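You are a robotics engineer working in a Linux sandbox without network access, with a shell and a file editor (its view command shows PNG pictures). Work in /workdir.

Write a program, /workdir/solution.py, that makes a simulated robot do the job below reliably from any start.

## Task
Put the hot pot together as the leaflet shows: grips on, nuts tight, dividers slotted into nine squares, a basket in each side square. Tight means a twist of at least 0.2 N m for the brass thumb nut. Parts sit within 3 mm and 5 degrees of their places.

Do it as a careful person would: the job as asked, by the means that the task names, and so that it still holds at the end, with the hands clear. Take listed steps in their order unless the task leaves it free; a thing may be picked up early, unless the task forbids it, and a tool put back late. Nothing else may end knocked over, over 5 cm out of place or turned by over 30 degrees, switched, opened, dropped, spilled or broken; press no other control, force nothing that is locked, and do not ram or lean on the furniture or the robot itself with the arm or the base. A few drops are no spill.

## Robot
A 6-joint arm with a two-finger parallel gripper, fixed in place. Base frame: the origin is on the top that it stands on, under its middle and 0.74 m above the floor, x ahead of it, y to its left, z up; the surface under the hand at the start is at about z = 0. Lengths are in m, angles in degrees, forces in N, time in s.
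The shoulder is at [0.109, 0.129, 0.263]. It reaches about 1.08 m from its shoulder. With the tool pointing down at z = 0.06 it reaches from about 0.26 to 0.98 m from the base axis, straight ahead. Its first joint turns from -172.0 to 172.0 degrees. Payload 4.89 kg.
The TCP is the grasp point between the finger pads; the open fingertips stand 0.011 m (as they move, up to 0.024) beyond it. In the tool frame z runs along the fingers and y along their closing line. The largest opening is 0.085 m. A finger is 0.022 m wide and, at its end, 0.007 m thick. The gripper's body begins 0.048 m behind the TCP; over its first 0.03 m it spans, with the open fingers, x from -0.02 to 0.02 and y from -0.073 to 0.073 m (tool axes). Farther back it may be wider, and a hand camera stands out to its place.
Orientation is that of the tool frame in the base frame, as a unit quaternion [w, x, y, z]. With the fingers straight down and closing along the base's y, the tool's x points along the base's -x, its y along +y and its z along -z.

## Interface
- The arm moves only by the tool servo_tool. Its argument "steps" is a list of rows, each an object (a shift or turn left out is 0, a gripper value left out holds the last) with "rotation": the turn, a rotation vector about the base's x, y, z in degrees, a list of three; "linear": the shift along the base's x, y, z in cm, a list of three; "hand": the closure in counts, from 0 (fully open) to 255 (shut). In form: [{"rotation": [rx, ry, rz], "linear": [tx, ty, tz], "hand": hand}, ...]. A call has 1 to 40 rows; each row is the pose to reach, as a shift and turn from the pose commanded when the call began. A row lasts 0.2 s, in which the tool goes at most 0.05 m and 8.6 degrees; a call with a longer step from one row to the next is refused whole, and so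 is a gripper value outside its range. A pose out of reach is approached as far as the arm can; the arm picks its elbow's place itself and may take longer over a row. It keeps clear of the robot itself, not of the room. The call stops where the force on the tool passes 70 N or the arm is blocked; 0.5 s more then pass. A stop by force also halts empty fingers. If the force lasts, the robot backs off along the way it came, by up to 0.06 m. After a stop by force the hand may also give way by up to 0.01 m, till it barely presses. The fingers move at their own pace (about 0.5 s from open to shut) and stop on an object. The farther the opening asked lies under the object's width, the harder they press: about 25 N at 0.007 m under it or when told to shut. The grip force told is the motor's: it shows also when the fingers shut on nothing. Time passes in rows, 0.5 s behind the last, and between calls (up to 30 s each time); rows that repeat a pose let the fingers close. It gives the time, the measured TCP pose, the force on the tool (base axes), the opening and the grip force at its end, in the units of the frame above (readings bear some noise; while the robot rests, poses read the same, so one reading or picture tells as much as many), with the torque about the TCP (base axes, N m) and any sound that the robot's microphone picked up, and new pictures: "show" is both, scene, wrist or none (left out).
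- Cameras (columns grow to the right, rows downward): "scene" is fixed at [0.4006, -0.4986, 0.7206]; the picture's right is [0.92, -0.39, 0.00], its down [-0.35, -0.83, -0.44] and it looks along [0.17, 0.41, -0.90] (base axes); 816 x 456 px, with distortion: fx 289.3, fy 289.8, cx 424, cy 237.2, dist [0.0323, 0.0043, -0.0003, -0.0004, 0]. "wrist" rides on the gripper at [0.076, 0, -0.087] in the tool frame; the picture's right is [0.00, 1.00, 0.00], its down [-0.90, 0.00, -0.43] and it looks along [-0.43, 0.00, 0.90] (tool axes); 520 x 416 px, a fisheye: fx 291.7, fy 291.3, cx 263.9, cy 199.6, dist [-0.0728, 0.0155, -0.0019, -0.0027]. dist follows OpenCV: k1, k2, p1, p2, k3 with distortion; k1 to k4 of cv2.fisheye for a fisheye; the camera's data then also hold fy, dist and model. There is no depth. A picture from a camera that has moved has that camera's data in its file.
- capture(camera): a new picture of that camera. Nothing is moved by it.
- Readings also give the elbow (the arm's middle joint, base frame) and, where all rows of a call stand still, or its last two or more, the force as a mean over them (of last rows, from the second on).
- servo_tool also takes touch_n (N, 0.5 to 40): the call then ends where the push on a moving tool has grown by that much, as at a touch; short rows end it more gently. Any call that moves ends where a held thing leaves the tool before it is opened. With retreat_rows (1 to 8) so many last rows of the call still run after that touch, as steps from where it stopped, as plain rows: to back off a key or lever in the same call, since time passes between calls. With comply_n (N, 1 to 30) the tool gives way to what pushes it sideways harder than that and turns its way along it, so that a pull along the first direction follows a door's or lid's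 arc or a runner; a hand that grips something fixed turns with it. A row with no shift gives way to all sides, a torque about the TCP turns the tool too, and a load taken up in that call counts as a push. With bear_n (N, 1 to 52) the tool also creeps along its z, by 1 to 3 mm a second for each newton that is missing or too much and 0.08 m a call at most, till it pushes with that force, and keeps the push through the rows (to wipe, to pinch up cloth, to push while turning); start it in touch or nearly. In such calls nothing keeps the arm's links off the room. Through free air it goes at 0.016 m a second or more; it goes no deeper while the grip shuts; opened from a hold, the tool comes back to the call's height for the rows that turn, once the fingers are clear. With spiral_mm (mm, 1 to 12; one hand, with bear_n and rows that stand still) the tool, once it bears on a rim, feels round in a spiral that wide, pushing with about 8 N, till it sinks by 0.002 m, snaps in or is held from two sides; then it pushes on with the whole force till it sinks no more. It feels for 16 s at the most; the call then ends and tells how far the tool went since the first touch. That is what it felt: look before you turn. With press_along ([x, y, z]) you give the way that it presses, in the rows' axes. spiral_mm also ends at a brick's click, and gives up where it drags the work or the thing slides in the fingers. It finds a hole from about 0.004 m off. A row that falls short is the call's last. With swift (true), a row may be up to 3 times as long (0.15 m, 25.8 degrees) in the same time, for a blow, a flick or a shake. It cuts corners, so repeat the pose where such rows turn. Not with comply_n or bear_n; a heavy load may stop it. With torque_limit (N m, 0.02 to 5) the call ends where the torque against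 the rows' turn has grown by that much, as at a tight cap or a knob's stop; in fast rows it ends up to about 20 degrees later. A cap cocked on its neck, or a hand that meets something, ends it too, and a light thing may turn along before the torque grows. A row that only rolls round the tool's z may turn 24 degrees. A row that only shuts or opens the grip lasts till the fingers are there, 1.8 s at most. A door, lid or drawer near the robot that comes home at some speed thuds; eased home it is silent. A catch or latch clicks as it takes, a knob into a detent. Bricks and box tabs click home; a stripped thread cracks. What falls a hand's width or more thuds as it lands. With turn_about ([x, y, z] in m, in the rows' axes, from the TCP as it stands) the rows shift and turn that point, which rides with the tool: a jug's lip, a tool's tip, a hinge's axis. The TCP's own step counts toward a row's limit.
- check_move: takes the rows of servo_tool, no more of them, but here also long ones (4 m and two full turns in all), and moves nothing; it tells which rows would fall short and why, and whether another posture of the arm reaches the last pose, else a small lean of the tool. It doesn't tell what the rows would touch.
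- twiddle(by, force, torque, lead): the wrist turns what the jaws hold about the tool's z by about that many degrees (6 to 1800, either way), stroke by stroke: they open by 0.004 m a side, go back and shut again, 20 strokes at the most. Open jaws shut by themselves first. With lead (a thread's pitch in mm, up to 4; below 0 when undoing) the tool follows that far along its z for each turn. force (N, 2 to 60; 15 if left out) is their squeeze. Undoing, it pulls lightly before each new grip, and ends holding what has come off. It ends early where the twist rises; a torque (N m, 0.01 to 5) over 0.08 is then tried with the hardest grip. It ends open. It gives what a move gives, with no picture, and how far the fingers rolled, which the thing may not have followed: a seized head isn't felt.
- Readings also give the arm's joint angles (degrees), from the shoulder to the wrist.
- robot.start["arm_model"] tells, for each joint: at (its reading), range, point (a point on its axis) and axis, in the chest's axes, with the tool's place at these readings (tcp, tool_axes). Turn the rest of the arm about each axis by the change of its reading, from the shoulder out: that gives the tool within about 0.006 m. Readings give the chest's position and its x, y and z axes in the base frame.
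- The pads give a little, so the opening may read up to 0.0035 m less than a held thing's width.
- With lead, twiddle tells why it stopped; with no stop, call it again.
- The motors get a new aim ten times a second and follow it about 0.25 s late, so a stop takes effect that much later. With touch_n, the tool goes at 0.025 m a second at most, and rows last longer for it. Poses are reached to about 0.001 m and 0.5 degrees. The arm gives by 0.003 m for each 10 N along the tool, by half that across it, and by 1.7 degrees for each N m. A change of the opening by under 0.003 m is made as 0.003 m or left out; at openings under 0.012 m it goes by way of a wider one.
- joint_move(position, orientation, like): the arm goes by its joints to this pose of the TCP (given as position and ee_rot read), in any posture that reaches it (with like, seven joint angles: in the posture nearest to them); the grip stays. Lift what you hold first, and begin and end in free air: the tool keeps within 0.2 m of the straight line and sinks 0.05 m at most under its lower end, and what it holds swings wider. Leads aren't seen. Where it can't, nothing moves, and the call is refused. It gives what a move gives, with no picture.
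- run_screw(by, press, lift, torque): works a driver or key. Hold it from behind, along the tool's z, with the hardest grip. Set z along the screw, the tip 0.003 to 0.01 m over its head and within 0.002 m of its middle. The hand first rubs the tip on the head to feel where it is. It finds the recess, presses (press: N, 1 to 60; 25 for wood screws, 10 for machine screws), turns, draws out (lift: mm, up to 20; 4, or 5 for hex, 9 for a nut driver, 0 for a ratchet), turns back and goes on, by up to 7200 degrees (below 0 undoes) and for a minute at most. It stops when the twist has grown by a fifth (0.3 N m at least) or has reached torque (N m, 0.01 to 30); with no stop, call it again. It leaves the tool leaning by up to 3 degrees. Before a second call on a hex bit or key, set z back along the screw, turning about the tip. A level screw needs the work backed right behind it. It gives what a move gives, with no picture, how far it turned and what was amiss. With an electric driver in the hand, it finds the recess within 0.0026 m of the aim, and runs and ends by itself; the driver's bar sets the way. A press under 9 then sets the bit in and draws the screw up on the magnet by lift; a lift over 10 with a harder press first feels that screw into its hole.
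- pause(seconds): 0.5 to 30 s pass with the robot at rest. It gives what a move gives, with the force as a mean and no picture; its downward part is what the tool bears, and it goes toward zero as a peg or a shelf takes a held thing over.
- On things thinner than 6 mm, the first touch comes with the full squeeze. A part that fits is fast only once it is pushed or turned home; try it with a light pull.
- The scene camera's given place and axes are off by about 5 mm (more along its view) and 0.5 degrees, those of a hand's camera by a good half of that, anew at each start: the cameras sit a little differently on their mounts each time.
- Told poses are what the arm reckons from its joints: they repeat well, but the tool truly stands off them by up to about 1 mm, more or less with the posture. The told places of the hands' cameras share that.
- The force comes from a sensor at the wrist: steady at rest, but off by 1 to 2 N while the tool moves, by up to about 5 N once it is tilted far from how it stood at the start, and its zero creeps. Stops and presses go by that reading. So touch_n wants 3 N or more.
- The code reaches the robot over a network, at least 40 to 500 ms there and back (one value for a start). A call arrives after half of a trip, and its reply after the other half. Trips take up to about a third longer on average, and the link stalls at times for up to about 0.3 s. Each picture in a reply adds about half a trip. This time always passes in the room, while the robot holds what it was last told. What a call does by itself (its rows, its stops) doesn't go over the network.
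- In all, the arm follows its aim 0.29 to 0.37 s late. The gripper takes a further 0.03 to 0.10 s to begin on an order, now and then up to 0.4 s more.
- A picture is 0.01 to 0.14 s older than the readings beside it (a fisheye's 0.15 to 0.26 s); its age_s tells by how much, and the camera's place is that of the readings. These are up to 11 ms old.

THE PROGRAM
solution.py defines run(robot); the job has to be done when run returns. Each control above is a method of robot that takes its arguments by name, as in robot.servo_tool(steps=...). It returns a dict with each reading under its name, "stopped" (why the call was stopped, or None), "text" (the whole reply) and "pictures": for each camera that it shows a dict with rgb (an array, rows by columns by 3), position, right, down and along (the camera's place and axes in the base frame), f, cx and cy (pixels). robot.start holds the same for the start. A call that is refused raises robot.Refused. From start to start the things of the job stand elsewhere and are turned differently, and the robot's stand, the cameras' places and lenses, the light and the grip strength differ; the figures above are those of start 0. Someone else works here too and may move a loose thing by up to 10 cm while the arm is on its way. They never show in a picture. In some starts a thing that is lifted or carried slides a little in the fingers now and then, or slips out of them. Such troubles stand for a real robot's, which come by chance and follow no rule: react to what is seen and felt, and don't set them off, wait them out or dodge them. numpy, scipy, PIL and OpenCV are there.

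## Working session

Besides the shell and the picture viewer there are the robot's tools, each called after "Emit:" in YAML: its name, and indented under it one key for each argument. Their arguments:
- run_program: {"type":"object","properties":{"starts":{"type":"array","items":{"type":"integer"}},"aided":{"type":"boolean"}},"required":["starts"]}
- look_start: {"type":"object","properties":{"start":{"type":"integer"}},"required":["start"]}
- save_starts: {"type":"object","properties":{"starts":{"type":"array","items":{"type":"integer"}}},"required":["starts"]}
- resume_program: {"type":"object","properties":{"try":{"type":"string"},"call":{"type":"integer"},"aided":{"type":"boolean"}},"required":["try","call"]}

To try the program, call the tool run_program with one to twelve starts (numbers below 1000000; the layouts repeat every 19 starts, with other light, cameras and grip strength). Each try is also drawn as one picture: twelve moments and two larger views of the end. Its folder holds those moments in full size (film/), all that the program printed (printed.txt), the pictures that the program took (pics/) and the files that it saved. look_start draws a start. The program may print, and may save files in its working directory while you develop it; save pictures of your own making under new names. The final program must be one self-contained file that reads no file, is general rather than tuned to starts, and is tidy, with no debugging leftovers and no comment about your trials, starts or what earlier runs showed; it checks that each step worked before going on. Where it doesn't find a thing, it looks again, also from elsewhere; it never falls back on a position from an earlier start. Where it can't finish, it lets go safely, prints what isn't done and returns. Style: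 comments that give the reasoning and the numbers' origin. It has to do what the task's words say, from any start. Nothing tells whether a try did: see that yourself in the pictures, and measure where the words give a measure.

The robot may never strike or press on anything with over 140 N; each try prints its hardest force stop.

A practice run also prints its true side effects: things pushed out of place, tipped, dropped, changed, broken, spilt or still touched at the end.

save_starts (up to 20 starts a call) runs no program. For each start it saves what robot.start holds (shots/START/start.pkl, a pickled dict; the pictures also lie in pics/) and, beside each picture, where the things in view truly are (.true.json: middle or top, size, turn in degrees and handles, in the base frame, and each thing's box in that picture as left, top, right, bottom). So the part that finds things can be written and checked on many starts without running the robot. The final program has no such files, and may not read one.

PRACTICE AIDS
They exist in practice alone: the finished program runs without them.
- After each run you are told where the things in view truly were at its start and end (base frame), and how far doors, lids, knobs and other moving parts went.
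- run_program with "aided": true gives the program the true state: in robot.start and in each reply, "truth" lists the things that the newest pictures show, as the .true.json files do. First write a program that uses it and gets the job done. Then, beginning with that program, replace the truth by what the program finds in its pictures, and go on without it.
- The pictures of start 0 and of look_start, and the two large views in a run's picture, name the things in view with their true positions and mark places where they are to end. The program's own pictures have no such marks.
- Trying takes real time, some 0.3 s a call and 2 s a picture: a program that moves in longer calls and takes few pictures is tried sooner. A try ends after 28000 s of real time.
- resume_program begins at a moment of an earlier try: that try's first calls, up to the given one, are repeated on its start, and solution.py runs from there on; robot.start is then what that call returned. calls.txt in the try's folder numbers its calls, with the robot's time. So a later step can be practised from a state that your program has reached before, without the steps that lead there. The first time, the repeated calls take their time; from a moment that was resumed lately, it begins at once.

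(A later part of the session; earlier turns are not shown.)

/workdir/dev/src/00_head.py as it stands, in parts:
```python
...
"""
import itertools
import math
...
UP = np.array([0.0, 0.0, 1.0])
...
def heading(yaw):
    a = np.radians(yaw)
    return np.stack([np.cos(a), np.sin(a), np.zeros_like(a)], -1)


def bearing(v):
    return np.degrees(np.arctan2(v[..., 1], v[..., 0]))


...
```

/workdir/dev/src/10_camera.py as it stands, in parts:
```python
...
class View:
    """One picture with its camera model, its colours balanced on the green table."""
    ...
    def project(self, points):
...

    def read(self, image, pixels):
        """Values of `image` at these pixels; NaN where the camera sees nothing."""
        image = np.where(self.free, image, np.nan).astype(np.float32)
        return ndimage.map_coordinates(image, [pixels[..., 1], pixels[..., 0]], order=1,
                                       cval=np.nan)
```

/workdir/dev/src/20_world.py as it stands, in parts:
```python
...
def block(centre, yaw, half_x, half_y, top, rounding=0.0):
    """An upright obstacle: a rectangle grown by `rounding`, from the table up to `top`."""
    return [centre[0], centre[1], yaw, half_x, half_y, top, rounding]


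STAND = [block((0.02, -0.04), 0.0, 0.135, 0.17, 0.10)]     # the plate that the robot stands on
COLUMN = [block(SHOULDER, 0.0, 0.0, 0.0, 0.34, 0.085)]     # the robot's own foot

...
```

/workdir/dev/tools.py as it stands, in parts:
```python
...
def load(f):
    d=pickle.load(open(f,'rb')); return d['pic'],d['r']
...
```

Emit:
run_program:
  starts: [29,30,31,32,33,34,35,36,37]

```text
start 29: the program ran to its end; ended at 13 s after 8 calls; force stops 0; side effects: none; picture: runs/011_start29/film.png
truly, at the start (base frame, m): hot pot middle [0.564, -0.165, 0.042], turned -117.0 degrees; divider middle [0.327, 0.089, 0.039], turned 83.0 degrees; divider middle [0.366, 0.085, 0.039], turned 83.0 degrees; divider middle [0.406, 0.08, 0.039], turned 83.0 degrees; divider middle [0.446, 0.075, 0.039], turned 83.0 degrees; dipping basket middle [0.598, -0.507, 0.055], turned -2.0 degrees; dipping basket middle [0.762, -0.635, 0.055], turned -25.0 degrees; dipping basket middle [0.921, -0.305, 0.055], turned 56.0 degrees; dipping basket middle [0.731, -0.294, 0.055], turned -20.0 degrees; wooden grip middle [0.82, -0.244, 0.007], turned -172.0 degrees; wooden grip middle [0.714, -0.439, 0.007], turned 34.0 degrees; brass thumb nut middle [1.004, -0.384, 0.007], turned -78.0 degrees; brass thumb nut middle [0.843, -0.343, 0.007], turned -155.0 degrees
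truly, at the end (base frame, m): hot pot middle [0.564, -0.165, 0.042], turned -117.0 degrees; divider middle [0.327, 0.089, 0.039], turned 83.0 degrees; divider middle [0.366, 0.085, 0.039], turned 83.0 degrees; divider middle [0.406, 0.08, 0.039], turned 83.0 degrees; divider middle [0.446, 0.075, 0.039], turned 83.0 degrees; dipping basket middle [0.598, -0.507, 0.055], turned -2.0 degrees; dipping basket middle [0.762, -0.635, 0.055], turned -25.0 degrees; dipping basket middle [0.921, -0.305, 0.055], turned 56.0 degrees; dipping basket middle [0.731, -0.294, 0.055], turned -20.0 degrees; wooden grip middle [0.82, -0.244, 0.007], turned -172.0 degrees; wooden grip middle [0.714, -0.439, 0.007], turned 34.0 degrees; brass thumb nut middle [1.004, -0.384, 0.007], turned -78.0 degrees; brass thumb nut middle [0.843, -0.343, 0.007], turned -155.0 degrees; divider rack middle [0.386, 0.082, 0.014], turned -7.0 degrees
bearing -12.0
[-3.21371719e-05 -6.12981711e-04 -1.00000000e-04 -5.61282952e-03
  9.90937446e-02] [-67.0, -28.2, 0.0, 113.1, 94.1, 85.8, -24.6] [-67.01123643] [-0.012, 0.188, 0.6381] [-0.01844234  0.18489939  0.63754507]
[-3.21371719e-05 -6.12981711e-04  0.00000000e+00 -5.61282952e-03
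  9.90937446e-02]
[ 2.66863736e-04  4.82086944e-05  2.00000000e-04 -1.88998522e-01
 -1.07026213e-01] [-37.0, -28.1, 0.0, 112.9, 93.7, 85.6, -24.4] [-36.8225904] [-0.096, 0.1258, 0.638] [-0.10015605  0.11991055  0.637962  ]
[ 2.66863736e-04 -5.17913056e-05  2.00000000e-04 -2.92687954e-01
 -1.20413967e-01]
[-0.00068035  0.00075388  0.          0.2048775   0.03394336] [-6.5, -28.2, 0.0, 113.1, 94.2, 86.2, -24.5] [-6.83021664] [-0.1389, 0.0301, 0.6369] [-0.13997208  0.02395219  0.63724919]
[-0.00058035  0.00065388  0.          0.2048775   0.03394336]

start 30: the program ran to its end; ended at 13 s after 8 calls; force stops 0; side effects: none; picture: runs/011_start30/film.png
truly, at the start (base frame, m): hot pot middle [0.561, -0.169, 0.042], turned 59.0 degrees; divider middle [0.328, 0.05, 0.039], turned 53.0 degrees; divider middle [0.36, 0.026, 0.039], turned 53.0 degrees; divider middle [0.392, 0.002, 0.039], turned 53.0 degrees; divider middle [0.424, -0.022, 0.039], turned 53.0 degrees; dipping basket middle [0.718, -0.61, 0.055], turned -124.0 degrees; dipping basket middle [0.793, -0.442, 0.055], turned 141.0 degrees; dipping basket middle [0.81, -0.301, 0.055], turned -34.0 degrees; dipping basket middle [0.588, -0.446, 0.055], turned -49.0 degrees; wooden grip middle [0.981, -0.302, 0.007], turned -32.0 degrees; wooden grip middle [0.871, -0.363, 0.007], turned 175.0 degrees; brass thumb nut middle [0.866, -0.465, 0.007], turned 89.0 degrees; brass thumb nut middle [0.648, -0.347, 0.007], turned 48.0 degrees
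truly, at the end (base frame, m): hot pot middle [0.561, -0.169, 0.042], turned 59.0 degrees; divider middle [0.328, 0.05, 0.039], turned 53.0 degrees; divider middle [0.36, 0.026, 0.039], turned 53.0 degrees; divider middle [0.392, 0.002, 0.039], turned 53.0 degrees; divider middle [0.424, -0.022, 0.039], turned 53.0 degrees; dipping basket middle [0.718, -0.61, 0.055], turned -124.0 degrees; dipping basket middle [0.793, -0.442, 0.055], turned 141.0 degrees; dipping basket middle [0.81, -0.301, 0.055], turned -34.0 degrees; dipping basket middle [0.588, -0.446, 0.055], turned -49.0 degrees; wooden grip middle [0.981, -0.302, 0.007], turned -32.0 degrees; wooden grip middle [0.871, -0.363, 0.007], turned 175.0 degrees; brass thumb nut middle [0.866, -0.465, 0.007], turned 89.0 degrees; brass thumb nut middle [0.648, -0.347, 0.007], turned 48.0 degrees; divider rack middle [0.376, 0.014, 0.014], turned -37.0 degrees
bearing -18.0
[ 6.12981711e-04  3.21371719e-05  4.00000000e-04 -9.92303258e-02
 -1.45966517e-01] [-72.7, -28.1, 0.0, 112.9, 94.0, 86.0, -24.2] [-72.74236363] [0.007, 0.1932, 0.638] [0.00074252 0.19075051 0.63813703]
[ 7.12981711e-04 -6.78628281e-05  4.00000000e-04 -9.92303258e-02
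 -1.45966517e-01]
[-5.80345866e-04  3.46117975e-04  2.00000000e-04  2.06429610e-01
  1.12079079e-01] [-43.0, -28.4, 0.0, 113.2, 94.0, 85.7, -24.9] [-43.0190209] [-0.083, 0.1429, 0.637] [-0.08767518  0.13780102  0.63693572]
[-5.80345866e-04  2.46117975e-04  2.00000000e-04  2.06429610e-01
  1.12079079e-01]
[ 1.66863736e-04  1.51791306e-04 -3.00000000e-04 -2.38331192e-01
  2.73564308e-01] [-13.0, -28.4, 0.0, 113.3, 94.2, 85.6, -24.5] [-12.95002527] [-0.135, 0.052, 0.637] [-0.13668843  0.04522844  0.63702279]
[ 1.66863736e-04  1.51791306e-04 -3.00000000e-04 -2.28106731e-01
  2.85326678e-01]

start 31: the program ran to its end; ended at 13 s after 8 calls; force stops 0; side effects: none; picture: runs/011_start31/film.png
truly, at the start (base frame, m): 
truly, at the end (base frame, m): 
bearing -52.0
[-5.02316346e-04 -2.03495253e-04  1.00000000e-04 -9.76454785e-02
  9.17797547e-03] [-107.0, -28.2, 0.0, 113.1, 94.0, 85.8, -24.6] [-106.99782839] [0.125, 0.1899, 0.638] [0.11867499 0.19194328 0.63761984]
[-0.00040232 -0.0002035   0.          0.0634486   0.00823989]
[-3.81311172e-05  8.38712984e-05 -4.00000000e-04 -1.42426245e-01
  1.57985430e-01] [-77.0, -28.2, 0.0, 113.1, 94.0, 85.7, -24.5] [-76.96348674] [0.0221, 0.1971, 0.6369] [0.01451779 0.19643389 0.63712577]
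[-1.38131117e-04 -1.16128702e-04 -4.00000000e-04 -1.33413142e-01
  1.07907003e-01]
[ 3.13812356e-04  1.58373630e-04  8.00000000e-04 -1.47195543e-01
 -1.92732722e-01] [-46.4, -28.0, 0.0, 112.9, 94.0, 86.4, -24.1] [-46.77112122] [-0.073, 0.1488, 0.6381] [-0.07675559  0.14548289  0.63817681]
[ 3.13812356e-04 -4.16263703e-05  8.00000000e-04 -1.47195543e-01
 -1.92732722e-01]

start 32: the program crashed; ended at 3 s after 2 calls; force stops 0; side effects: none; picture: runs/011_start32/film.png
truly, at the start (base frame, m): hot pot middle [0.309, -0.487, 0.042], turned -174.0 degrees; divider middle [0.261, -0.105, 0.039], turned 24.0 degrees; divider middle [0.277, -0.142, 0.039], turned 24.0 degrees; divider middle [0.294, -0.178, 0.039], turned 24.0 degrees; divider middle [0.31, -0.215, 0.039], turned 24.0 degrees; dipping basket middle [0.288, -0.782, 0.055], turned 91.0 degrees; dipping basket middle [0.149, -0.704, 0.055], turned -44.0 degrees; dipping basket middle [0.297, -0.683, 0.055], turned 116.0 degrees; dipping basket middle [0.388, -0.908, 0.055], turned -175.0 degrees; wooden grip middle [0.196, -0.841, 0.007], turned 37.0 degrees; wooden grip middle [0.492, -0.836, 0.007], turned -4.0 degrees; brass thumb nut middle [0.485, -0.715, 0.007], turned 93.0 degrees; brass thumb nut middle [0.39, -0.678, 0.007], turned 154.0 degrees
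truly, at the end (base frame, m): hot pot middle [0.309, -0.487, 0.042], turned -174.0 degrees; divider middle [0.261, -0.105, 0.039], turned 24.0 degrees; divider middle [0.277, -0.142, 0.039], turned 24.0 degrees; divider middle [0.294, -0.178, 0.039], turned 24.0 degrees; divider middle [0.31, -0.215, 0.039], turned 24.0 degrees; dipping basket middle [0.288, -0.782, 0.055], turned 91.0 degrees; dipping basket middle [0.149, -0.704, 0.055], turned -44.0 degrees; dipping basket middle [0.297, -0.683, 0.055], turned 116.0 degrees; dipping basket middle [0.388, -0.908, 0.055], turned -175.0 degrees; wooden grip middle [0.196, -0.841, 0.007], turned 37.0 degrees; wooden grip middle [0.492, -0.836, 0.007], turned -4.0 degrees; brass thumb nut middle [0.485, -0.715, 0.007], turned 93.0 degrees; brass thumb nut middle [0.39, -0.678, 0.007], turned 154.0 degrees
bearing -62.0
Traceback (most recent call last):
  File "solution.py", line 345, in run
    arm.follow(route(arm.pose, goal, hand_balls(0.085), []))
    ~~~~~~~~~~^^^^^^^^^^^^^^^^^^^^^^^^^^^^^^^^^^^^^^^^^^^^^^
  File "solution.py", line 308, in follow
    raise Trouble(f"a move ended early: {reading['stopped'] or 'out of reach'}")
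<run_path>.Trouble: a move ended early: out of reach

start 33: the program ran to its end; ended at 13 s after 8 calls; force stops 0; side effects: none; picture: runs/011_start33/film.png
truly, at the start (base frame, m): hot pot middle [0.606, 0.189, 0.042], turned -136.0 degrees; divider middle [0.805, 0.515, 0.039], turned -21.0 degrees; divider middle [0.791, 0.477, 0.039], turned -21.0 degrees; divider middle [0.777, 0.44, 0.039], turned -21.0 degrees; divider middle [0.762, 0.402, 0.039], turned -21.0 degrees; dipping basket middle [0.467, 0.33, 0.055], turned -132.0 degrees; dipping basket middle [0.551, -0.178, 0.055], turned 119.0 degrees; dipping basket middle [0.558, -0.074, 0.055], turned 42.0 degrees; dipping basket middle [0.311, -0.12, 0.055], turned 56.0 degrees; wooden grip middle [0.267, -0.236, 0.007], turned -122.0 degrees; wooden grip middle [0.406, 0.012, 0.007], turned -141.0 degrees; brass thumb nut middle [0.258, 0.155, 0.007], turned 161.0 degrees; brass thumb nut middle [0.488, 0.023, 0.007], turned 99.0 degrees
truly, at the end (base frame, m): hot pot middle [0.606, 0.189, 0.042], turned -136.0 degrees; divider middle [0.805, 0.515, 0.039], turned -21.0 degrees; divider middle [0.791, 0.477, 0.039], turned -21.0 degrees; divider middle [0.777, 0.44, 0.039], turned -21.0 degrees; divider middle [0.762, 0.402, 0.039], turned -21.0 degrees; dipping basket middle [0.467, 0.33, 0.055], turned -132.0 degrees; dipping basket middle [0.551, -0.178, 0.055], turned 119.0 degrees; dipping basket middle [0.558, -0.074, 0.055], turned 42.0 degrees; dipping basket middle [0.311, -0.12, 0.055], turned 56.0 degrees; wooden grip middle [0.267, -0.236, 0.007], turned -122.0 degrees; wooden grip middle [0.406, 0.012, 0.007], turned -141.0 degrees; brass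 thumb nut middle [0.258, 0.155, 0.007], turned 161.0 degrees; brass thumb nut middle [0.488, 0.023, 0.007], turned 99.0 degrees
bearing 14.0
[4.57894622e-05 1.29448094e-04 2.00000000e-04 7.29399481e-02
 8.79629685e-02] [-40.9, -28.3, 0.0, 113.1, 94.1, 85.8, -24.6] [-40.93886632] [-0.0879, 0.1368, 0.6369] [-0.09196939  0.13182056  0.637371  ]
[4.57894622e-05 1.29448094e-04 1.00000000e-04 7.29399481e-02
 8.79629685e-02]
[-0.00010646 -0.00059188 -0.0002     -0.03599698  0.07331345] [-11.2, -28.3, 0.0, 113.2, 93.9, 85.5, -24.8] [-11.06432296] [-0.1359, 0.046, 0.6369] [-0.13766979  0.03865346  0.63724265]
[-6.46145936e-06 -5.91882416e-04 -2.00000000e-04 -2.59813865e-02
  8.72807494e-02]
[-1.62328122e-04  1.22986635e-04  0.00000000e+00 -4.73499435e-02
 -4.13075558e-01] [19.4, -28.0, 0.0, 112.9, 93.7, 86.1, -24.3] [19.25866712] [-0.1301, -0.059, 0.6379] [-0.12791848 -0.06565597  0.63850092]
[ 3.76718781e-05  1.22986635e-04  0.00000000e+00 -1.44419396e-01
 -3.66737573e-01]

start 34: the program crashed; ended at 6 s after 2 calls; force stops 0; side effects: none; picture: runs/011_start34/film.png
truly, at the start (base frame, m): 
truly, at the end (base frame, m): 
bearing -60.0
Traceback (most recent call last):
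  File "solution.py", line 345, in run
    arm.follow(route(arm.pose, goal, hand_balls(0.085), []))
    ~~~~~~~~~~^^^^^^^^^^^^^^^^^^^^^^^^^^^^^^^^^^^^^^^^^^^^^^
  File "solution.py", line 308, in follow
    raise Trouble(f"a move ended early: {reading['stopped'] or 'out of reach'}")
<run_path>.Trouble: a move ended early: out of reach

start 35: the program crashed; ended at 9 s after 4 calls; force stops 0; side effects: none; picture: runs/011_start35/film.png
truly, at the start (base frame, m): hot pot middle [0.204, 0.557, 0.042], turned -170.0 degrees; divider middle [0.295, 0.946, 0.039], turned -3.0 degrees; divider middle [0.293, 0.906, 0.039], turned -3.0 degrees; divider middle [0.291, 0.866, 0.039], turned -3.0 degrees; divider middle [0.29, 0.826, 0.039], turned -3.0 degrees; dipping basket middle [0.308, 0.072, 0.055], turned -171.0 degrees; dipping basket middle [0.126, 0.346, 0.055], turned 104.0 degrees; dipping basket middle [0.442, 0.437, 0.055], turned -107.0 degrees; dipping basket middle [0.233, 0.259, 0.055], turned -6.0 degrees; wooden grip middle [0.468, 0.115, 0.007], turned -124.0 degrees; wooden grip middle [0.326, 0.322, 0.007], turned 41.0 degrees; brass thumb nut middle [0.398, 0.345, 0.007], turned -118.0 degrees; brass thumb nut middle [0.291, 0.18, 0.007], turned -177.0 degrees
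truly, at the end (base frame, m): hot pot middle [0.204, 0.557, 0.042], turned -170.0 degrees; divider middle [0.295, 0.946, 0.039], turned -3.0 degrees; divider middle [0.293, 0.906, 0.039], turned -3.0 degrees; divider middle [0.291, 0.866, 0.039], turned -3.0 degrees; divider middle [0.29, 0.826, 0.039], turned -3.0 degrees; dipping basket middle [0.308, 0.072, 0.055], turned -171.0 degrees; dipping basket middle [0.126, 0.346, 0.055], turned 104.0 degrees; dipping basket middle [0.442, 0.437, 0.055], turned -107.0 degrees; dipping basket middle [0.233, 0.259, 0.055], turned -6.0 degrees; wooden grip middle [0.468, 0.115, 0.007], turned -124.0 degrees; wooden grip middle [0.326, 0.322, 0.007], turned 41.0 degrees; brass thumb nut middle [0.398, 0.345, 0.007], turned -118.0 degrees; brass thumb nut middle [0.291, 0.18, 0.007], turned -177.0 degrees
bearing 66.0
[2.53882025e-04 9.73091747e-05 2.00000000e-04 5.21661116e-02
 8.87297428e-02] [10.9, -28.2, 0.0, 113.0, 93.9, 85.6, -24.8] [11.0475352] [-0.1391, -0.0308, 0.6379] [-0.13718754 -0.03849918  0.63751287]
[0.00035388 0.00019731 0.0002     0.05216611 0.08872974]
Traceback (most recent call last):
  File "solution.py", line 345, in run
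    arm.follow(route(arm.pose, goal, hand_balls(0.085), []))
    ~~~~~~~~~~^^^^^^^^^^^^^^^^^^^^^^^^^^^^^^^^^^^^^^^^^^^^^^
  File "solution.py", line 308, in follow
    raise Trouble(f"a move ended early: {reading['stopped'] or 'out of reach'}")
<run_path>.Trouble: a move ended early: out of reach

start 36: the program crashed; ended at 3 s after 2 calls; force stops 0; side effects: none; picture: runs/011_start36/film.png
truly, at the start (base frame, m): hot pot middle [0.305, -0.45, 0.042], turned -90.0 degrees; divider middle [0.41, -0.084, 0.039], turned -13.0 degrees; divider middle [0.402, -0.123, 0.039], turned -13.0 degrees; divider middle [0.393, -0.162, 0.039], turned -13.0 degrees; divider middle [0.384, -0.201, 0.039], turned -13.0 degrees; dipping basket middle [0.46, -0.578, 0.055], turned 1.0 degrees; dipping basket middle [0.459, -0.842, 0.055], turned -35.0 degrees; dipping basket middle [0.135, -0.514, 0.055], turned -48.0 degrees; dipping basket middle [0.211, -0.785, 0.055], turned -65.0 degrees; wooden grip middle [0.324, -0.758, 0.007], turned 76.0 degrees; wooden grip middle [0.366, -0.949, 0.007], turned -68.0 degrees; brass thumb nut middle [0.305, -0.849, 0.007], turned 55.0 degrees; brass thumb nut middle [0.106, -0.799, 0.007], turned 121.0 degrees
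truly, at the end (base frame, m): hot pot middle [0.305, -0.45, 0.042], turned -90.0 degrees; divider middle [0.41, -0.084, 0.039], turned -13.0 degrees; divider middle [0.402, -0.123, 0.039], turned -13.0 degrees; divider middle [0.393, -0.162, 0.039], turned -13.0 degrees; divider middle [0.384, -0.201, 0.039], turned -13.0 degrees; dipping basket middle [0.46, -0.578, 0.055], turned 1.0 degrees; dipping basket middle [0.459, -0.842, 0.055], turned -35.0 degrees; dipping basket middle [0.135, -0.514, 0.055], turned -48.0 degrees; dipping basket middle [0.211, -0.785, 0.055], turned -65.0 degrees; wooden grip middle [0.324, -0.758, 0.007], turned 76.0 degrees; wooden grip middle [0.366, -0.949, 0.007], turned -68.0 degrees; brass thumb nut middle [0.305, -0.849, 0.007], turned 55.0 degrees; brass thumb nut middle [0.106, -0.799, 0.007], turned 121.0 degrees
bearing -76.0
Traceback (most recent call last):
  File "solution.py", line 345, in run
    arm.follow(route(arm.pose, goal, hand_balls(0.085), []))
    ~~~~~~~~~~^^^^^^^^^^^^^^^^^^^^^^^^^^^^^^^^^^^^^^^^^^^^^^
  File "solution.py", line 308, in follow
    raise Trouble(f"a move ended early: {reading['stopped'] or 'out of reach'}")
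<run_path>.Trouble: a move ended early: out of reach

start 37: the program crashed; ended at 4 s after 2 calls; force stops 0; side effects: none; picture: runs/011_start37/film.png
truly, at the start (base frame, m): 
truly, at the end (base frame, m): 
bearing -64.0
Traceback (most recent call last):
  File "solution.py", line 345, in run
    arm.follow(route(arm.pose, goal, hand_balls(0.085), []))
    ~~~~~~~~~~^^^^^^^^^^^^^^^^^^^^^^^^^^^^^^^^^^^^^^^^^^^^^^
  File "solution.py", line 308, in follow
    raise Trouble(f"a move ended early: {reading['stopped'] or 'out of reach'}")
<run_path>.Trouble: a move ended early: out of reach
```

```bash
cd /workdir/dev/src
python3 - <<'E'
import re
s=open('10_camera.py').read()
a=s.index('    def read(self')
s=s[:a]+'''    def read(self, image, points):
        """Values of `image` where a grid of points shows; NaN where the camera sees nothing."""
        return self.at(image, self.project(points))

    def at(self, image, pixels):
        image = np.where(self.free, image, np.nan).astype(np.float32)
        return cv2.remap(image, pixels.astype(np.float32), None, cv2.INTER_LINEAR,
                         borderValue=math.nan)

    @functools.cached_property
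    def looks(self):
        """How much each pixel looks like each material, from 0 to 1. The limits lie between the
        materials' hues on the balanced pictures; hues, unlike brightness, hold in shade."""
        r, g, b = np.moveaxis(self.rgb + 4.0, -1, 0)
        warm, yellow = (r - g) / np.maximum(r, g), (g - b) / np.maximum(g, b)
        grey = ramp(warm, -0.10, -0.04) * ramp(np.abs(warm), 0.20, 0.12) * ramp(np.abs(yellow), 0.22, 0.13)
        return {"table": ramp(warm, -0.04, -0.12) * ramp(yellow, 0.04, 0.12),
                "steel": grey * ramp(g, 35.0, 55.0),
                "paper": grey * ramp(g, 90.0, 130.0),
                "wood": ramp(warm, 0.18, 0.32) * ramp(warm - yellow, 0.50, 0.36) * ramp(yellow, 0.66, 0.54),
                "brass": ramp(yellow - warm, 0.22, 0.36) * ramp(warm, -0.08, -0.01) * ramp(warm, 0.42, 0.32),
                "red": ramp(warm - yellow, 0.34, 0.48)}


def ramp(value, zero_at, one_at):
    return np.clip((value - zero_at) / (one_at - zero_at), 0.0, 1.0)


'''
open('10_camera.py','w').write(s)
s=open('00_head.py').read().replace('import itertools','import functools\nimport itertools'); open('00_head.py','w').write(s)
s=open('20_world.py').read().replace('''STAND = [block((0.02, -0.04), 0.0, 0.135, 0.17, 0.10)]     # the plate that the robot stands on
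''','''STAND = [block((0.02, -0.04), 0.0, 0.135, 0.17, 0.10),     # the plate that the robot stands on
         block((-0.08, -0.165), 0.0, 0.0, 0.0, 1.2, 0.025)]    # and the pole on its corner
'''); open('20_world.py','w').write(s)
E
cat > 40_find.py <<'E'
# ---------------------------------------------------------------------------------- finding

class Plan:
    """A square of the table seen from above, put together from several pictures. What lies at
    the plan's height is sharp in it; other things are smeared, differently by each picture."""

    def __init__(self, views, centre, half, height, cell):
        ticks = np.arange(-half, half + cell / 2, cell)
        x, y = np.meshgrid(ticks + centre[0], ticks + centre[1])
        self.points = np.stack([x, y, np.full_like(x, height)], -1)
        self.cell = cell
        self.sights = []
        for view in views:
            sight = view.place - self.points
            steepness = sight[..., 2] / np.linalg.norm(sight, axis=-1)
            self.sights.append((view, view.project(self.points), steepness ** 6))

    def share(self, material):
        """The material's share in each cell, steep pictures counting most; 0 where none shows."""
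        total, weights = 0.0, 1e-9
        for view, pixels, weight in self.sights:
            value = view.at(view.looks[material], pixels)
            total = total + np.nan_to_num(value) * weight
            weights = weights + np.isfinite(value) * weight
        return (total / weights).astype(np.float32)

    def mean_over(self, image, shape, reach, yaw):
        """The mean of `image` over a shape (a test of x, y) laid on every cell, turned by `yaw`."""
        count = math.ceil(reach / self.cell)
        x, y = np.meshgrid(*[np.arange(-3 * count - 1, 3 * count + 2) * self.cell / 3] * 2)
        c, s = math.cos(math.radians(yaw)), math.sin(math.radians(yaw))
        fine = shape(x * c + y * s, y * c - x * s).astype(np.float32)
        kernel = cv2.resize(fine, (2 * count + 1,) * 2, interpolation=cv2.INTER_AREA)
        return cv2.filter2D(image, -1, kernel / kernel.sum(), borderType=cv2.BORDER_CONSTANT)

    def peaks(self, score_at, yaws, least, apart, allowed=True):
        """The best places and turns by `score_at(yaw)`, as (score, [x, y, 0], yaw), best first."""
        scores = np.array([score_at(yaw) for yaw in yaws])
        best = scores.max(0) * allowed
        found = []
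        while best.max() > least:
            at = np.unravel_index(best.argmax(), best.shape)
            found.append((float(best[at]), self.points[at] * [1, 1, 0], yaws[scores[:, at[0], at[1]].argmax()]))
            best[np.linalg.norm(self.points - self.points[at], axis=-1) < apart] = 0.0
        return found


def rectangle(half_x, half_y, middle_x=0.0):
    return lambda x, y: (np.abs(x - middle_x) < half_x) & (np.abs(y) < half_y)


def ring(inner, outer):
    return lambda x, y: (np.hypot(x, y) >= inner) & (np.hypot(x, y) < outer)


def frame(half_x, half_y, gap, width):
    outer = rectangle(half_x + gap + width, half_y + gap + width)
    return lambda x, y: outer(x, y) & ~rectangle(half_x + gap, half_y + gap)(x, y)


def spot_pots(views, centre, half):
    """Steel discs of the pot's size with the table round them and a lug on either side."""
    plan = Plan(views, centre, half, 0.064, 0.005)
    steel, table = plan.share("steel"), plan.share("table")
    disc = plan.mean_over(steel, ring(0.0, 0.106), 0.11, 0.0) * plan.mean_over(table, ring(0.121, 0.14), 0.14, 0.0)

    def score(yaw):
        lugs = plan.mean_over(steel, lambda x, y: rectangle(0.02, 0.033, 0.14)(np.abs(x), y), 0.165, yaw)
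        return disc * (1.0 + lugs) / 2

    return plan.peaks(score, np.arange(0.0, 180.0, 4.0), 0.2, 0.15)


def spot_leaflets(views, pot):
    """The leaflet's lower edge, 0.42 long: paper behind it, table before it. The yaw that comes
    with it points from that edge to the back."""
    plan = Plan(views, pot, 0.6, 0.0, 0.005)
    paper, table = plan.share("paper"), plan.share("table")

    def score(yaw):
        return (plan.mean_over(paper, rectangle(0.015, 0.21, 0.015), 0.215, yaw)
                * plan.mean_over(table, rectangle(0.015, 0.21, -0.015), 0.215, yaw)
                * ((plan.points - pot) @ heading(yaw) > 0.12))

    near = np.linalg.norm(plan.points - pot, axis=-1) < 0.33
    return plan.peaks(score, np.arange(0.0, 360.0, 3.0), 0.3, 0.3, near)


E
cat > /workdir/dev/lib.py <<'E'
import glob,json,pickle,os,re,time,sys
for f in sorted(glob.glob('/workdir/dev/src/[0-8][0-9]_*.py')): exec(compile(open(f).read(),f,'exec'))
np.set_printoptions(precision=4,suppress=True,linewidth=200)
def pic_of(png):
    d=json.load(open(png[:-4]+'.json')); d['rgb']=cv2.imread(png)[:,:,::-1].copy(); return d
def view_of(png,opening=0.085,mount=np.zeros(6)): return View(pic_of(png),opening,mount)
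def pics(run,cam='wrist'): return sorted(glob.glob(f'/workdir/runs/{run}/pics/*_{cam}.png'))
def truth(start):
    out={}
    for f in glob.glob(f'/workdir/shots/{start%19}/pics/*.true.json'):
        for t in json.load(open(f))['things']:
            l=out.setdefault(t['name'],[])
            if not any(np.hypot(t['centre'][0]-u[0],t['centre'][1]-u[1])<0.01 for u in l): l.append([*t['centre'],t['yaw'],t['tilt']])
    return out
def tile(ims,cols,out='/workdir/v/a.png'):
    H=max(i.shape[0] for i in ims);W=max(i.shape[1] for i in ims)
    ims=[cv2.copyMakeBorder(np.ascontiguousarray(i if i.ndim==3 else np.dstack([i]*3)).astype(np.uint8),0,H-i.shape[0]+2,0,W-i.shape[1]+2,0) for i in ims]
    while len(ims)%cols: ims.append(ims[0]*0)
    cv2.imwrite(out,np.vstack([np.hstack(ims[i:i+cols]) for i in range(0,len(ims),cols)]))
E
cd /workdir; cat > dev/t_pot.py <<'E'
exec(open('/workdir/dev/lib.py').read())
for run in sorted(glob.glob('runs/01[01]_*')):
    k=int(run.split('start')[1]); run=run[5:]
    w=[view_of(p) for p in pics(run)]; s=[view_of(p) for p in pics(run,'scene')]
    T=truth(k).get('hot pot',[[0]*5])[0]
    t=time.time()
    f=lambda L:[(round(a,2),b[:2].round(3).tolist(),float(c)) for a,b,c in L[:2]]
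    print(k,T[:2],T[3],'scene',f(spot_pots(s[:1],(0.3,0),0.9)),'wrist',f(spot_pots(w[:1],(0.3,0),0.9)),round(time.time()-t,1))
    if len(w)>2:
        p=spot_pots(w[1:],(0.3,0),0.9); print('    sweep',f(p),f(spot_leaflets(w[1:],p[0][1])),round(time.time()-t,1))
E
python3 dev/t_pot.py
```

```text
19 [0.58, -0.306] -180.0 scene [(0.52, [0.57, -0.31], 0.0), (0.3, [0.69, -0.58], 164.0)] wrist [(0.31, [0.575, -0.305], 0.0), (0.28, [0.45, -0.585], 44.0)] 1.2
    sweep [(0.29, [0.57, -0.305], 0.0), (0.25, [0.44, -0.565], 148.0)] [(0.61, [0.565, -0.51], 276.0)] 2.8
20 [0, 0] 0 scene [(0.39, [0.34, -0.545], 76.0), (0.25, [0.585, -0.605], 160.0)] wrist [] 1.1
21 [0.506, -0.242] 139.0 scene [(0.24, [0.065, -0.18], 100.0), (0.21, [0.06, -0.33], 100.0)] wrist [] 1.1
    sweep [(0.39, [0.5, -0.235], 140.0), (0.23, [0.73, 0.035], 116.0)] [(0.63, [0.26, -0.425], 225.0), (0.55, [0.8, -0.1], 45.0)] 2.7
22 [0.303, -0.489] -93.0 scene [(0.63, [0.3, -0.49], 88.0), (0.32, [0.56, -0.415], 64.0)] wrist [] 1.0
23 [0, 0] 0 scene [(0.45, [0.305, -0.49], 88.0), (0.33, [0.56, -0.515], 0.0)] wrist [(0.28, [0.585, -0.55], 112.0), (0.25, [0.6, -0.295], 52.0)] 1.1
    sweep [(0.34, [0.31, -0.485], 88.0), (0.29, [0.585, -0.525], 116.0)] [(0.77, [0.525, -0.41], 0.0)] 2.7
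24 [0.541, -0.202] 27.0 scene [(0.45, [0.54, -0.205], 28.0), (0.3, [0.605, 0.045], 96.0)] wrist [(0.37, [0.53, -0.205], 28.0)] 1.0
    sweep [(0.38, [0.53, -0.2], 28.0), (0.27, [0.625, 0.1], 24.0)] [(0.63, [0.675, -0.03], 45.0)] 2.6
25 [0.318, -0.536] -78.0 scene [(0.23, [-0.145, -0.74], 80.0)] wrist [(0.28, [0.28, -0.515], 168.0)] 1.2
26 [0.269, 0.568] 19.0 scene [(0.55, [0.27, 0.58], 20.0), (0.43, [-0.06, 0.41], 68.0)] wrist [(0.41, [0.27, 0.56], 20.0), (0.22, [0.61, 0.36], 64.0)] 1.2
27 [0.515, -0.179] 40.0 scene [(0.65, [0.505, -0.185], 40.0), (0.32, [0.705, 0.075], 96.0)] wrist [] 1.1
    sweep [(0.27, [0.505, -0.18], 40.0), (0.26, [0.7, 0.08], 176.0)] [(0.56, [0.76, -0.045], 45.0)] 2.8
28 [0.532, -0.15] -40.0 scene [(0.39, [0.515, -0.155], 136.0), (0.34, [0.775, -0.105], 0.0)] wrist [(0.22, [0.61, 0.1], 12.0)] 1.1
    sweep [(0.3, [0.63, 0.085], 12.0), (0.27, [0.81, -0.095], 148.0)] [] 2.6
29 [0.564, -0.165] -117.0 scene [(0.34, [0.555, -0.165], 60.0), (0.26, [0.88, -0.145], 176.0)] wrist [] 1.1
    sweep [(0.24, [0.55, -0.165], 64.0), (0.23, [0.75, 0.025], 28.0)] [(0.48, [0.82, -0.11], 45.0)] 2.7
30 [0.561, -0.169] 59.0 scene [(0.36, [0.55, -0.175], 56.0), (0.22, [0.805, -0.13], 172.0)] wrist [] 1.1
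    sweep [(0.33, [0.555, -0.17], 60.0), (0.24, [0.71, 0.06], 52.0)] [(0.46, [0.76, -0.07], 45.0)] 2.5
31 [0, 0] 0 scene [(0.26, [0.595, -0.58], 136.0), (0.25, [0.59, -0.345], 52.0)] wrist [] 1.1
    sweep [(0.22, [0.57, -0.33], 16.0), (0.2, [0.575, -0.565], 112.0)] [] 2.8
32 [0.309, -0.487] -175.0 scene [(0.62, [0.3, -0.5], 4.0), (0.31, [0.57, -0.535], 160.0)] wrist [] 1.1
33 [0.606, 0.189] -136.0 scene [(0.31, [0.84, 0.18], 0.0), (0.27, [0.545, 0.205], 140.0)] wrist [(0.21, [0.58, 0.185], 148.0)] 1.0
    sweep [(0.4, [0.6, 0.185], 44.0), (0.32, [0.69, -0.045], 16.0)] [(0.6, [0.76, 0.125], 315.0)] 2.5
34 [0, 0] 0 scene [(0.35, [0.325, -0.45], 92.0), (0.24, [0.555, -0.555], 160.0)] wrist [(0.29, [0.34, -0.45], 92.0)] 1.0
35 [0.204, 0.557] -170.0 scene [(0.52, [0.205, 0.555], 12.0), (0.25, [-0.105, 0.29], 92.0)] wrist [(0.3, [0.195, 0.56], 8.0)] 1.1
36 [0.305, -0.45] -90.0 scene [(0.58, [0.31, -0.455], 88.0), (0.23, [-0.125, -0.74], 84.0)] wrist [(0.2, [0.27, -0.5], 16.0)] 1.1
37 [0, 0] 0 scene [(0.31, [0.57, -0.615], 128.0), (0.29, [0.585, -0.375], 48.0)] wrist [] 1.0
```

```bash
cd /workdir; cat > dev/t_cls.py <<'E'
exec(open('/workdir/dev/lib.py').read())
def cls(v):
    L=v.looks; im=np.zeros(v.rgb.shape,np.float32)
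    for k,c in dict(table=(0,110,0),steel=(150,150,150),paper=(90,60,60),wood=(255,80,0),brass=(0,255,255),red=(255,0,255)).items(): im+=L[k][...,None]*c
    im[~v.free]*=0.4
    return im.clip(0,255)
if __name__=='__main__':
    ims=[]
    for f in sys.argv[1:]:
        v=view_of(f); ims+= [pic_of(f)['rgb'][:,:,::-1],cls(v)]
    tile(ims,4)
E
python3 dev/t_cls.py runs/010_start19/pics/005_wrist.png runs/010_start28/pics/005_wrist.png runs/011_start31/pics/005_wrist.png runs/011_start29/pics/003_wrist.png runs/010_start27/pics/005_wrist.png runs/011_start33/pics/005_wrist.png
```

```text
Traceback (most recent call last):
  File "/workdir/dev/t_cls.py", line 10, in <module>
    v=view_of(f); ims+= [pic_of(f)['rgb'][:,:,::-1],cls(v)]
  File "<string>", line 6, in view_of
  File "<string>", line 5, in pic_of
FileNotFoundError: [Errno 2] No such file or directory: 'runs/010_start19/pics/005_wrist.json'
```

View /workdir/v/a.png

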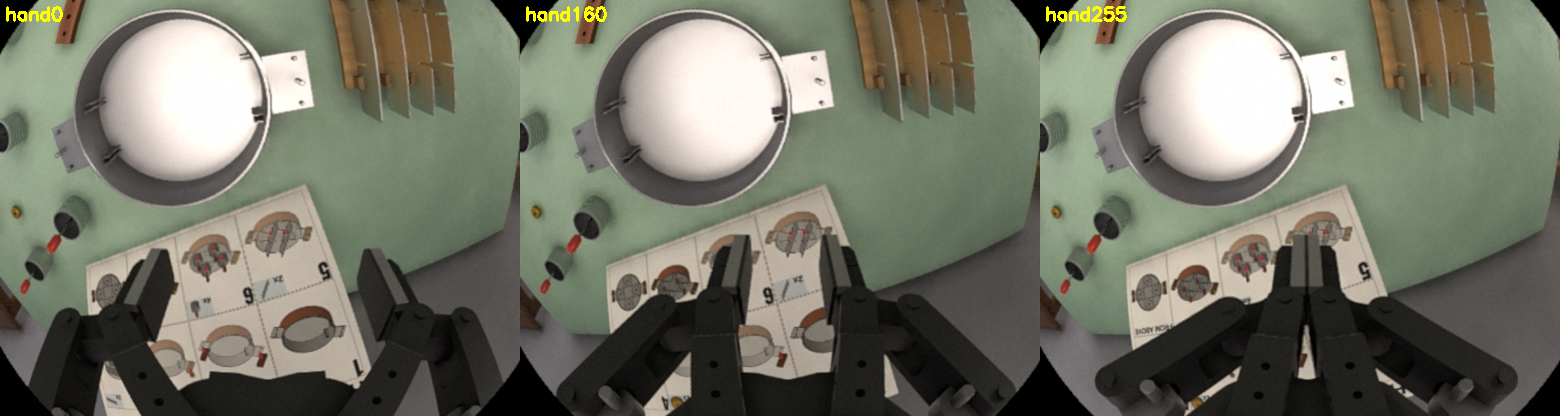

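```bash
cd /workdir; ls runs/010_start19/pics | tr '\n' ' '; p(){ ls runs/$1/pics/*wrist.png | sed -n $2p; }; python3 dev/t_cls.py $(p 010_start19 3) $(p 010_start28 3) $(p 011_start31 3) $(p 011_start29 2) $(p 010_start27 3) $(p 011_start33 3)
```

```text
000_scene.json 000_scene.png 000_wrist.json 000_wrist.png 004_wrist.json 004_wrist.png 006_wrist.json 006_wrist.png 009_wrist.json 009_wrist.png 010_scene.json 010_scene.png 
```

View /workdir/v/a.png

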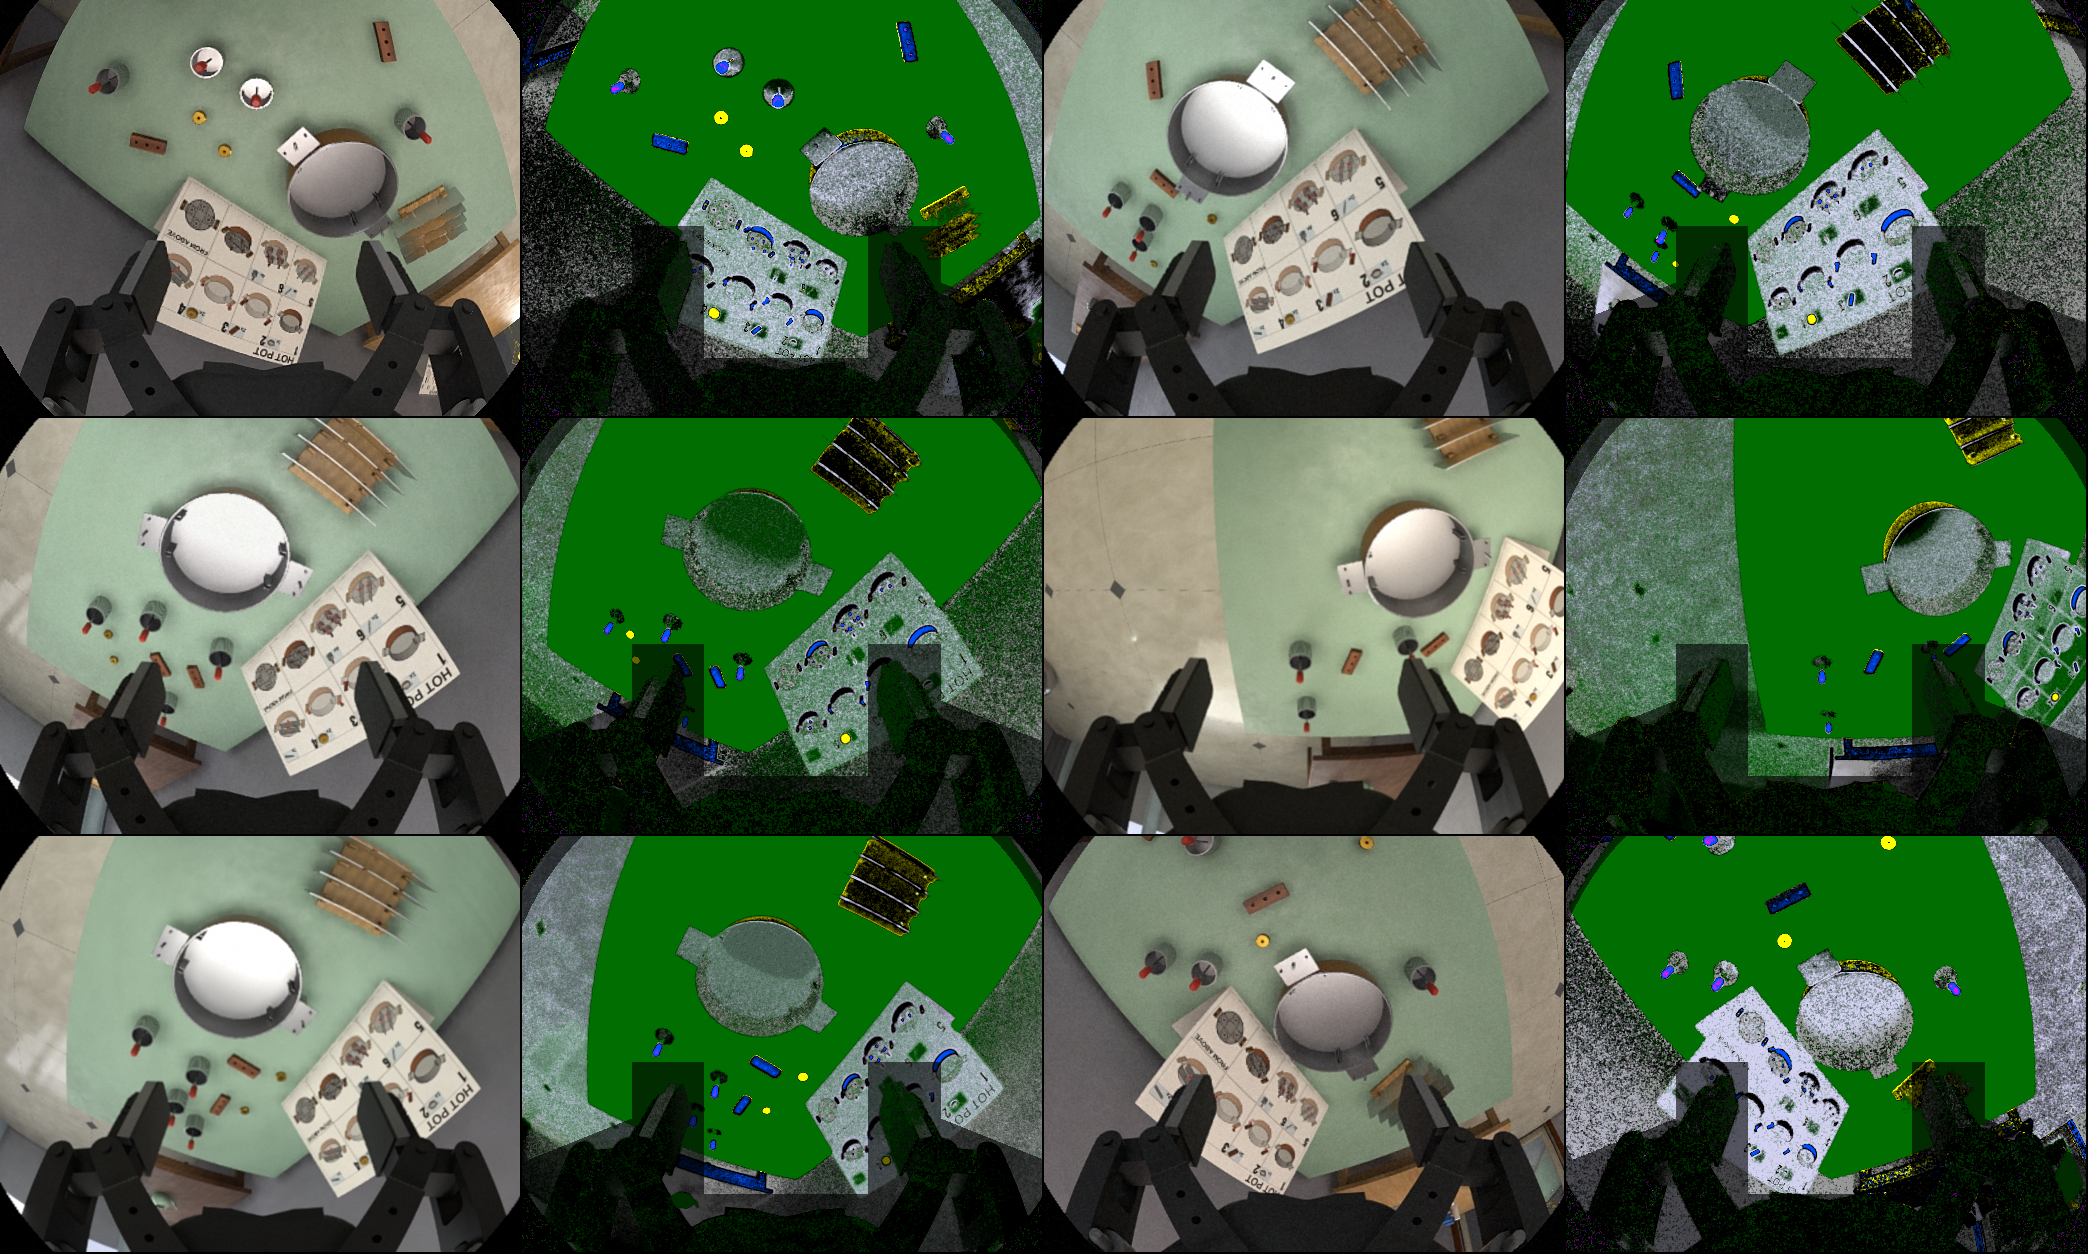

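```bash
cd /workdir; cat > dev/t_col.py <<'E'
exec(open('/workdir/dev/lib.py').read())
import collections
rows=collections.defaultdict(list)
def col(v,P):
    P=np.array(P,float).reshape(1,-1,3); c=np.stack([v.read(v.rgb[...,i],P) for i in range(3)],-1)[0]
    return np.median(c,0) if np.isfinite(c).all() else None
for run in sorted(glob.glob('runs/01[01]_*'))+[f'shots/{i}' for i in range(19)]:
    k=int(re.findall(r'\d+$',run)[0]); T=truth(k)
    for f in sorted(glob.glob(run+'/pics/*wrist.png')):
        v=view_of(f); rgb=pic_of(f)['rgb'].astype(float); tb=np.median(rgb[v.looks['table']>0.99],0)
        rows['rawtable'].append(tb)
        def add(n,P):
            c=col(v,P)
            if c is not None and (v.place[2]/np.linalg.norm(np.mean(P,0)-v.place))>0.75: rows[n].append(c)
        for t in T.get('hot pot',[]):
            add('potwall',[np.r_[t[:2],0]+0.105*heading(bearing(np.r_[t[:2],0]-v.place)+a)+0.035*UP for a in range(-30,30,3)])
        for t in T.get('wooden grip',[]): add('grip',[np.r_[t[:2],0.014]+heading(t[3]+90)*a for a in (-.016,-.012,-.008,.008,.012,.016)])
        for t in T.get('brass thumb nut',[]): add('nut',[np.r_[t[:2],0.014]+heading(a)*.007 for a in range(0,360,45)])
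        for t in T.get('dipping basket',[]): add('knob',[np.r_[t[:2],z] for z in (.09,.095,.1,.105)])
        if 'divider' in T:
            c=np.mean(T['divider'],0); add('rack',[np.r_[c[:2],0.01]+heading(T['divider'][0][3])*a for a in (-.03,-.01,.01,.03)])
for n,c in rows.items():
    r,g,b=(np.array(c)+4).T; w=(r-g)/np.maximum(r,g); y=(g-b)/np.maximum(g,b); q=[2,10,50,90,98]
    print(n,len(c),'g',np.percentile(g,q).round(),'warm',np.percentile(w,q).round(2),'yellow',np.percentile(y,q).round(2),'w-y',np.percentile(w-y,q).round(2))
E
python3 dev/t_col.py 2>&1 | grep -v Warn
```

```text
rawtable 70 g [120. 131. 152. 175. 179.] warm [-0.19 -0.17 -0.11 -0.09 -0.08] yellow [0.1  0.12 0.15 0.18 0.21] w-y [-0.32 -0.3  -0.27 -0.24 -0.23]
potwall 30 g [52. 58. 67. 73. 80.] warm [-0.08 -0.08 -0.06 -0.05 -0.04] yellow [0.04 0.05 0.06 0.08 0.08] w-y [-0.15 -0.15 -0.13 -0.11 -0.09]
grip 27 g [ 61.  65.  81.  91. 101.] warm [0.2  0.22 0.26 0.29 0.3 ] yellow [0.2  0.23 0.28 0.32 0.32] w-y [-0.05 -0.04 -0.02  0.    0.02]
nut 30 g [ 71.  74. 113. 209. 224.] warm [-0.04  0.    0.13  0.17  0.18] yellow [0.31 0.48 0.61 0.67 0.68] w-y [-0.53 -0.52 -0.49 -0.46 -0.3 ]
knob 72 g [ 37.  39.  47.  67. 104.] warm [0.39 0.53 0.61 0.66 0.68] yellow [0.11 0.16 0.23 0.26 0.28] w-y [0.26 0.29 0.39 0.43 0.49]
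rack 21 g [ 69.  79.  88. 102. 136.] warm [0.04 0.11 0.13 0.15 0.16] yellow [0.19 0.28 0.32 0.37 0.4 ] w-y [-0.24 -0.24 -0.19 -0.17 -0.15]
```

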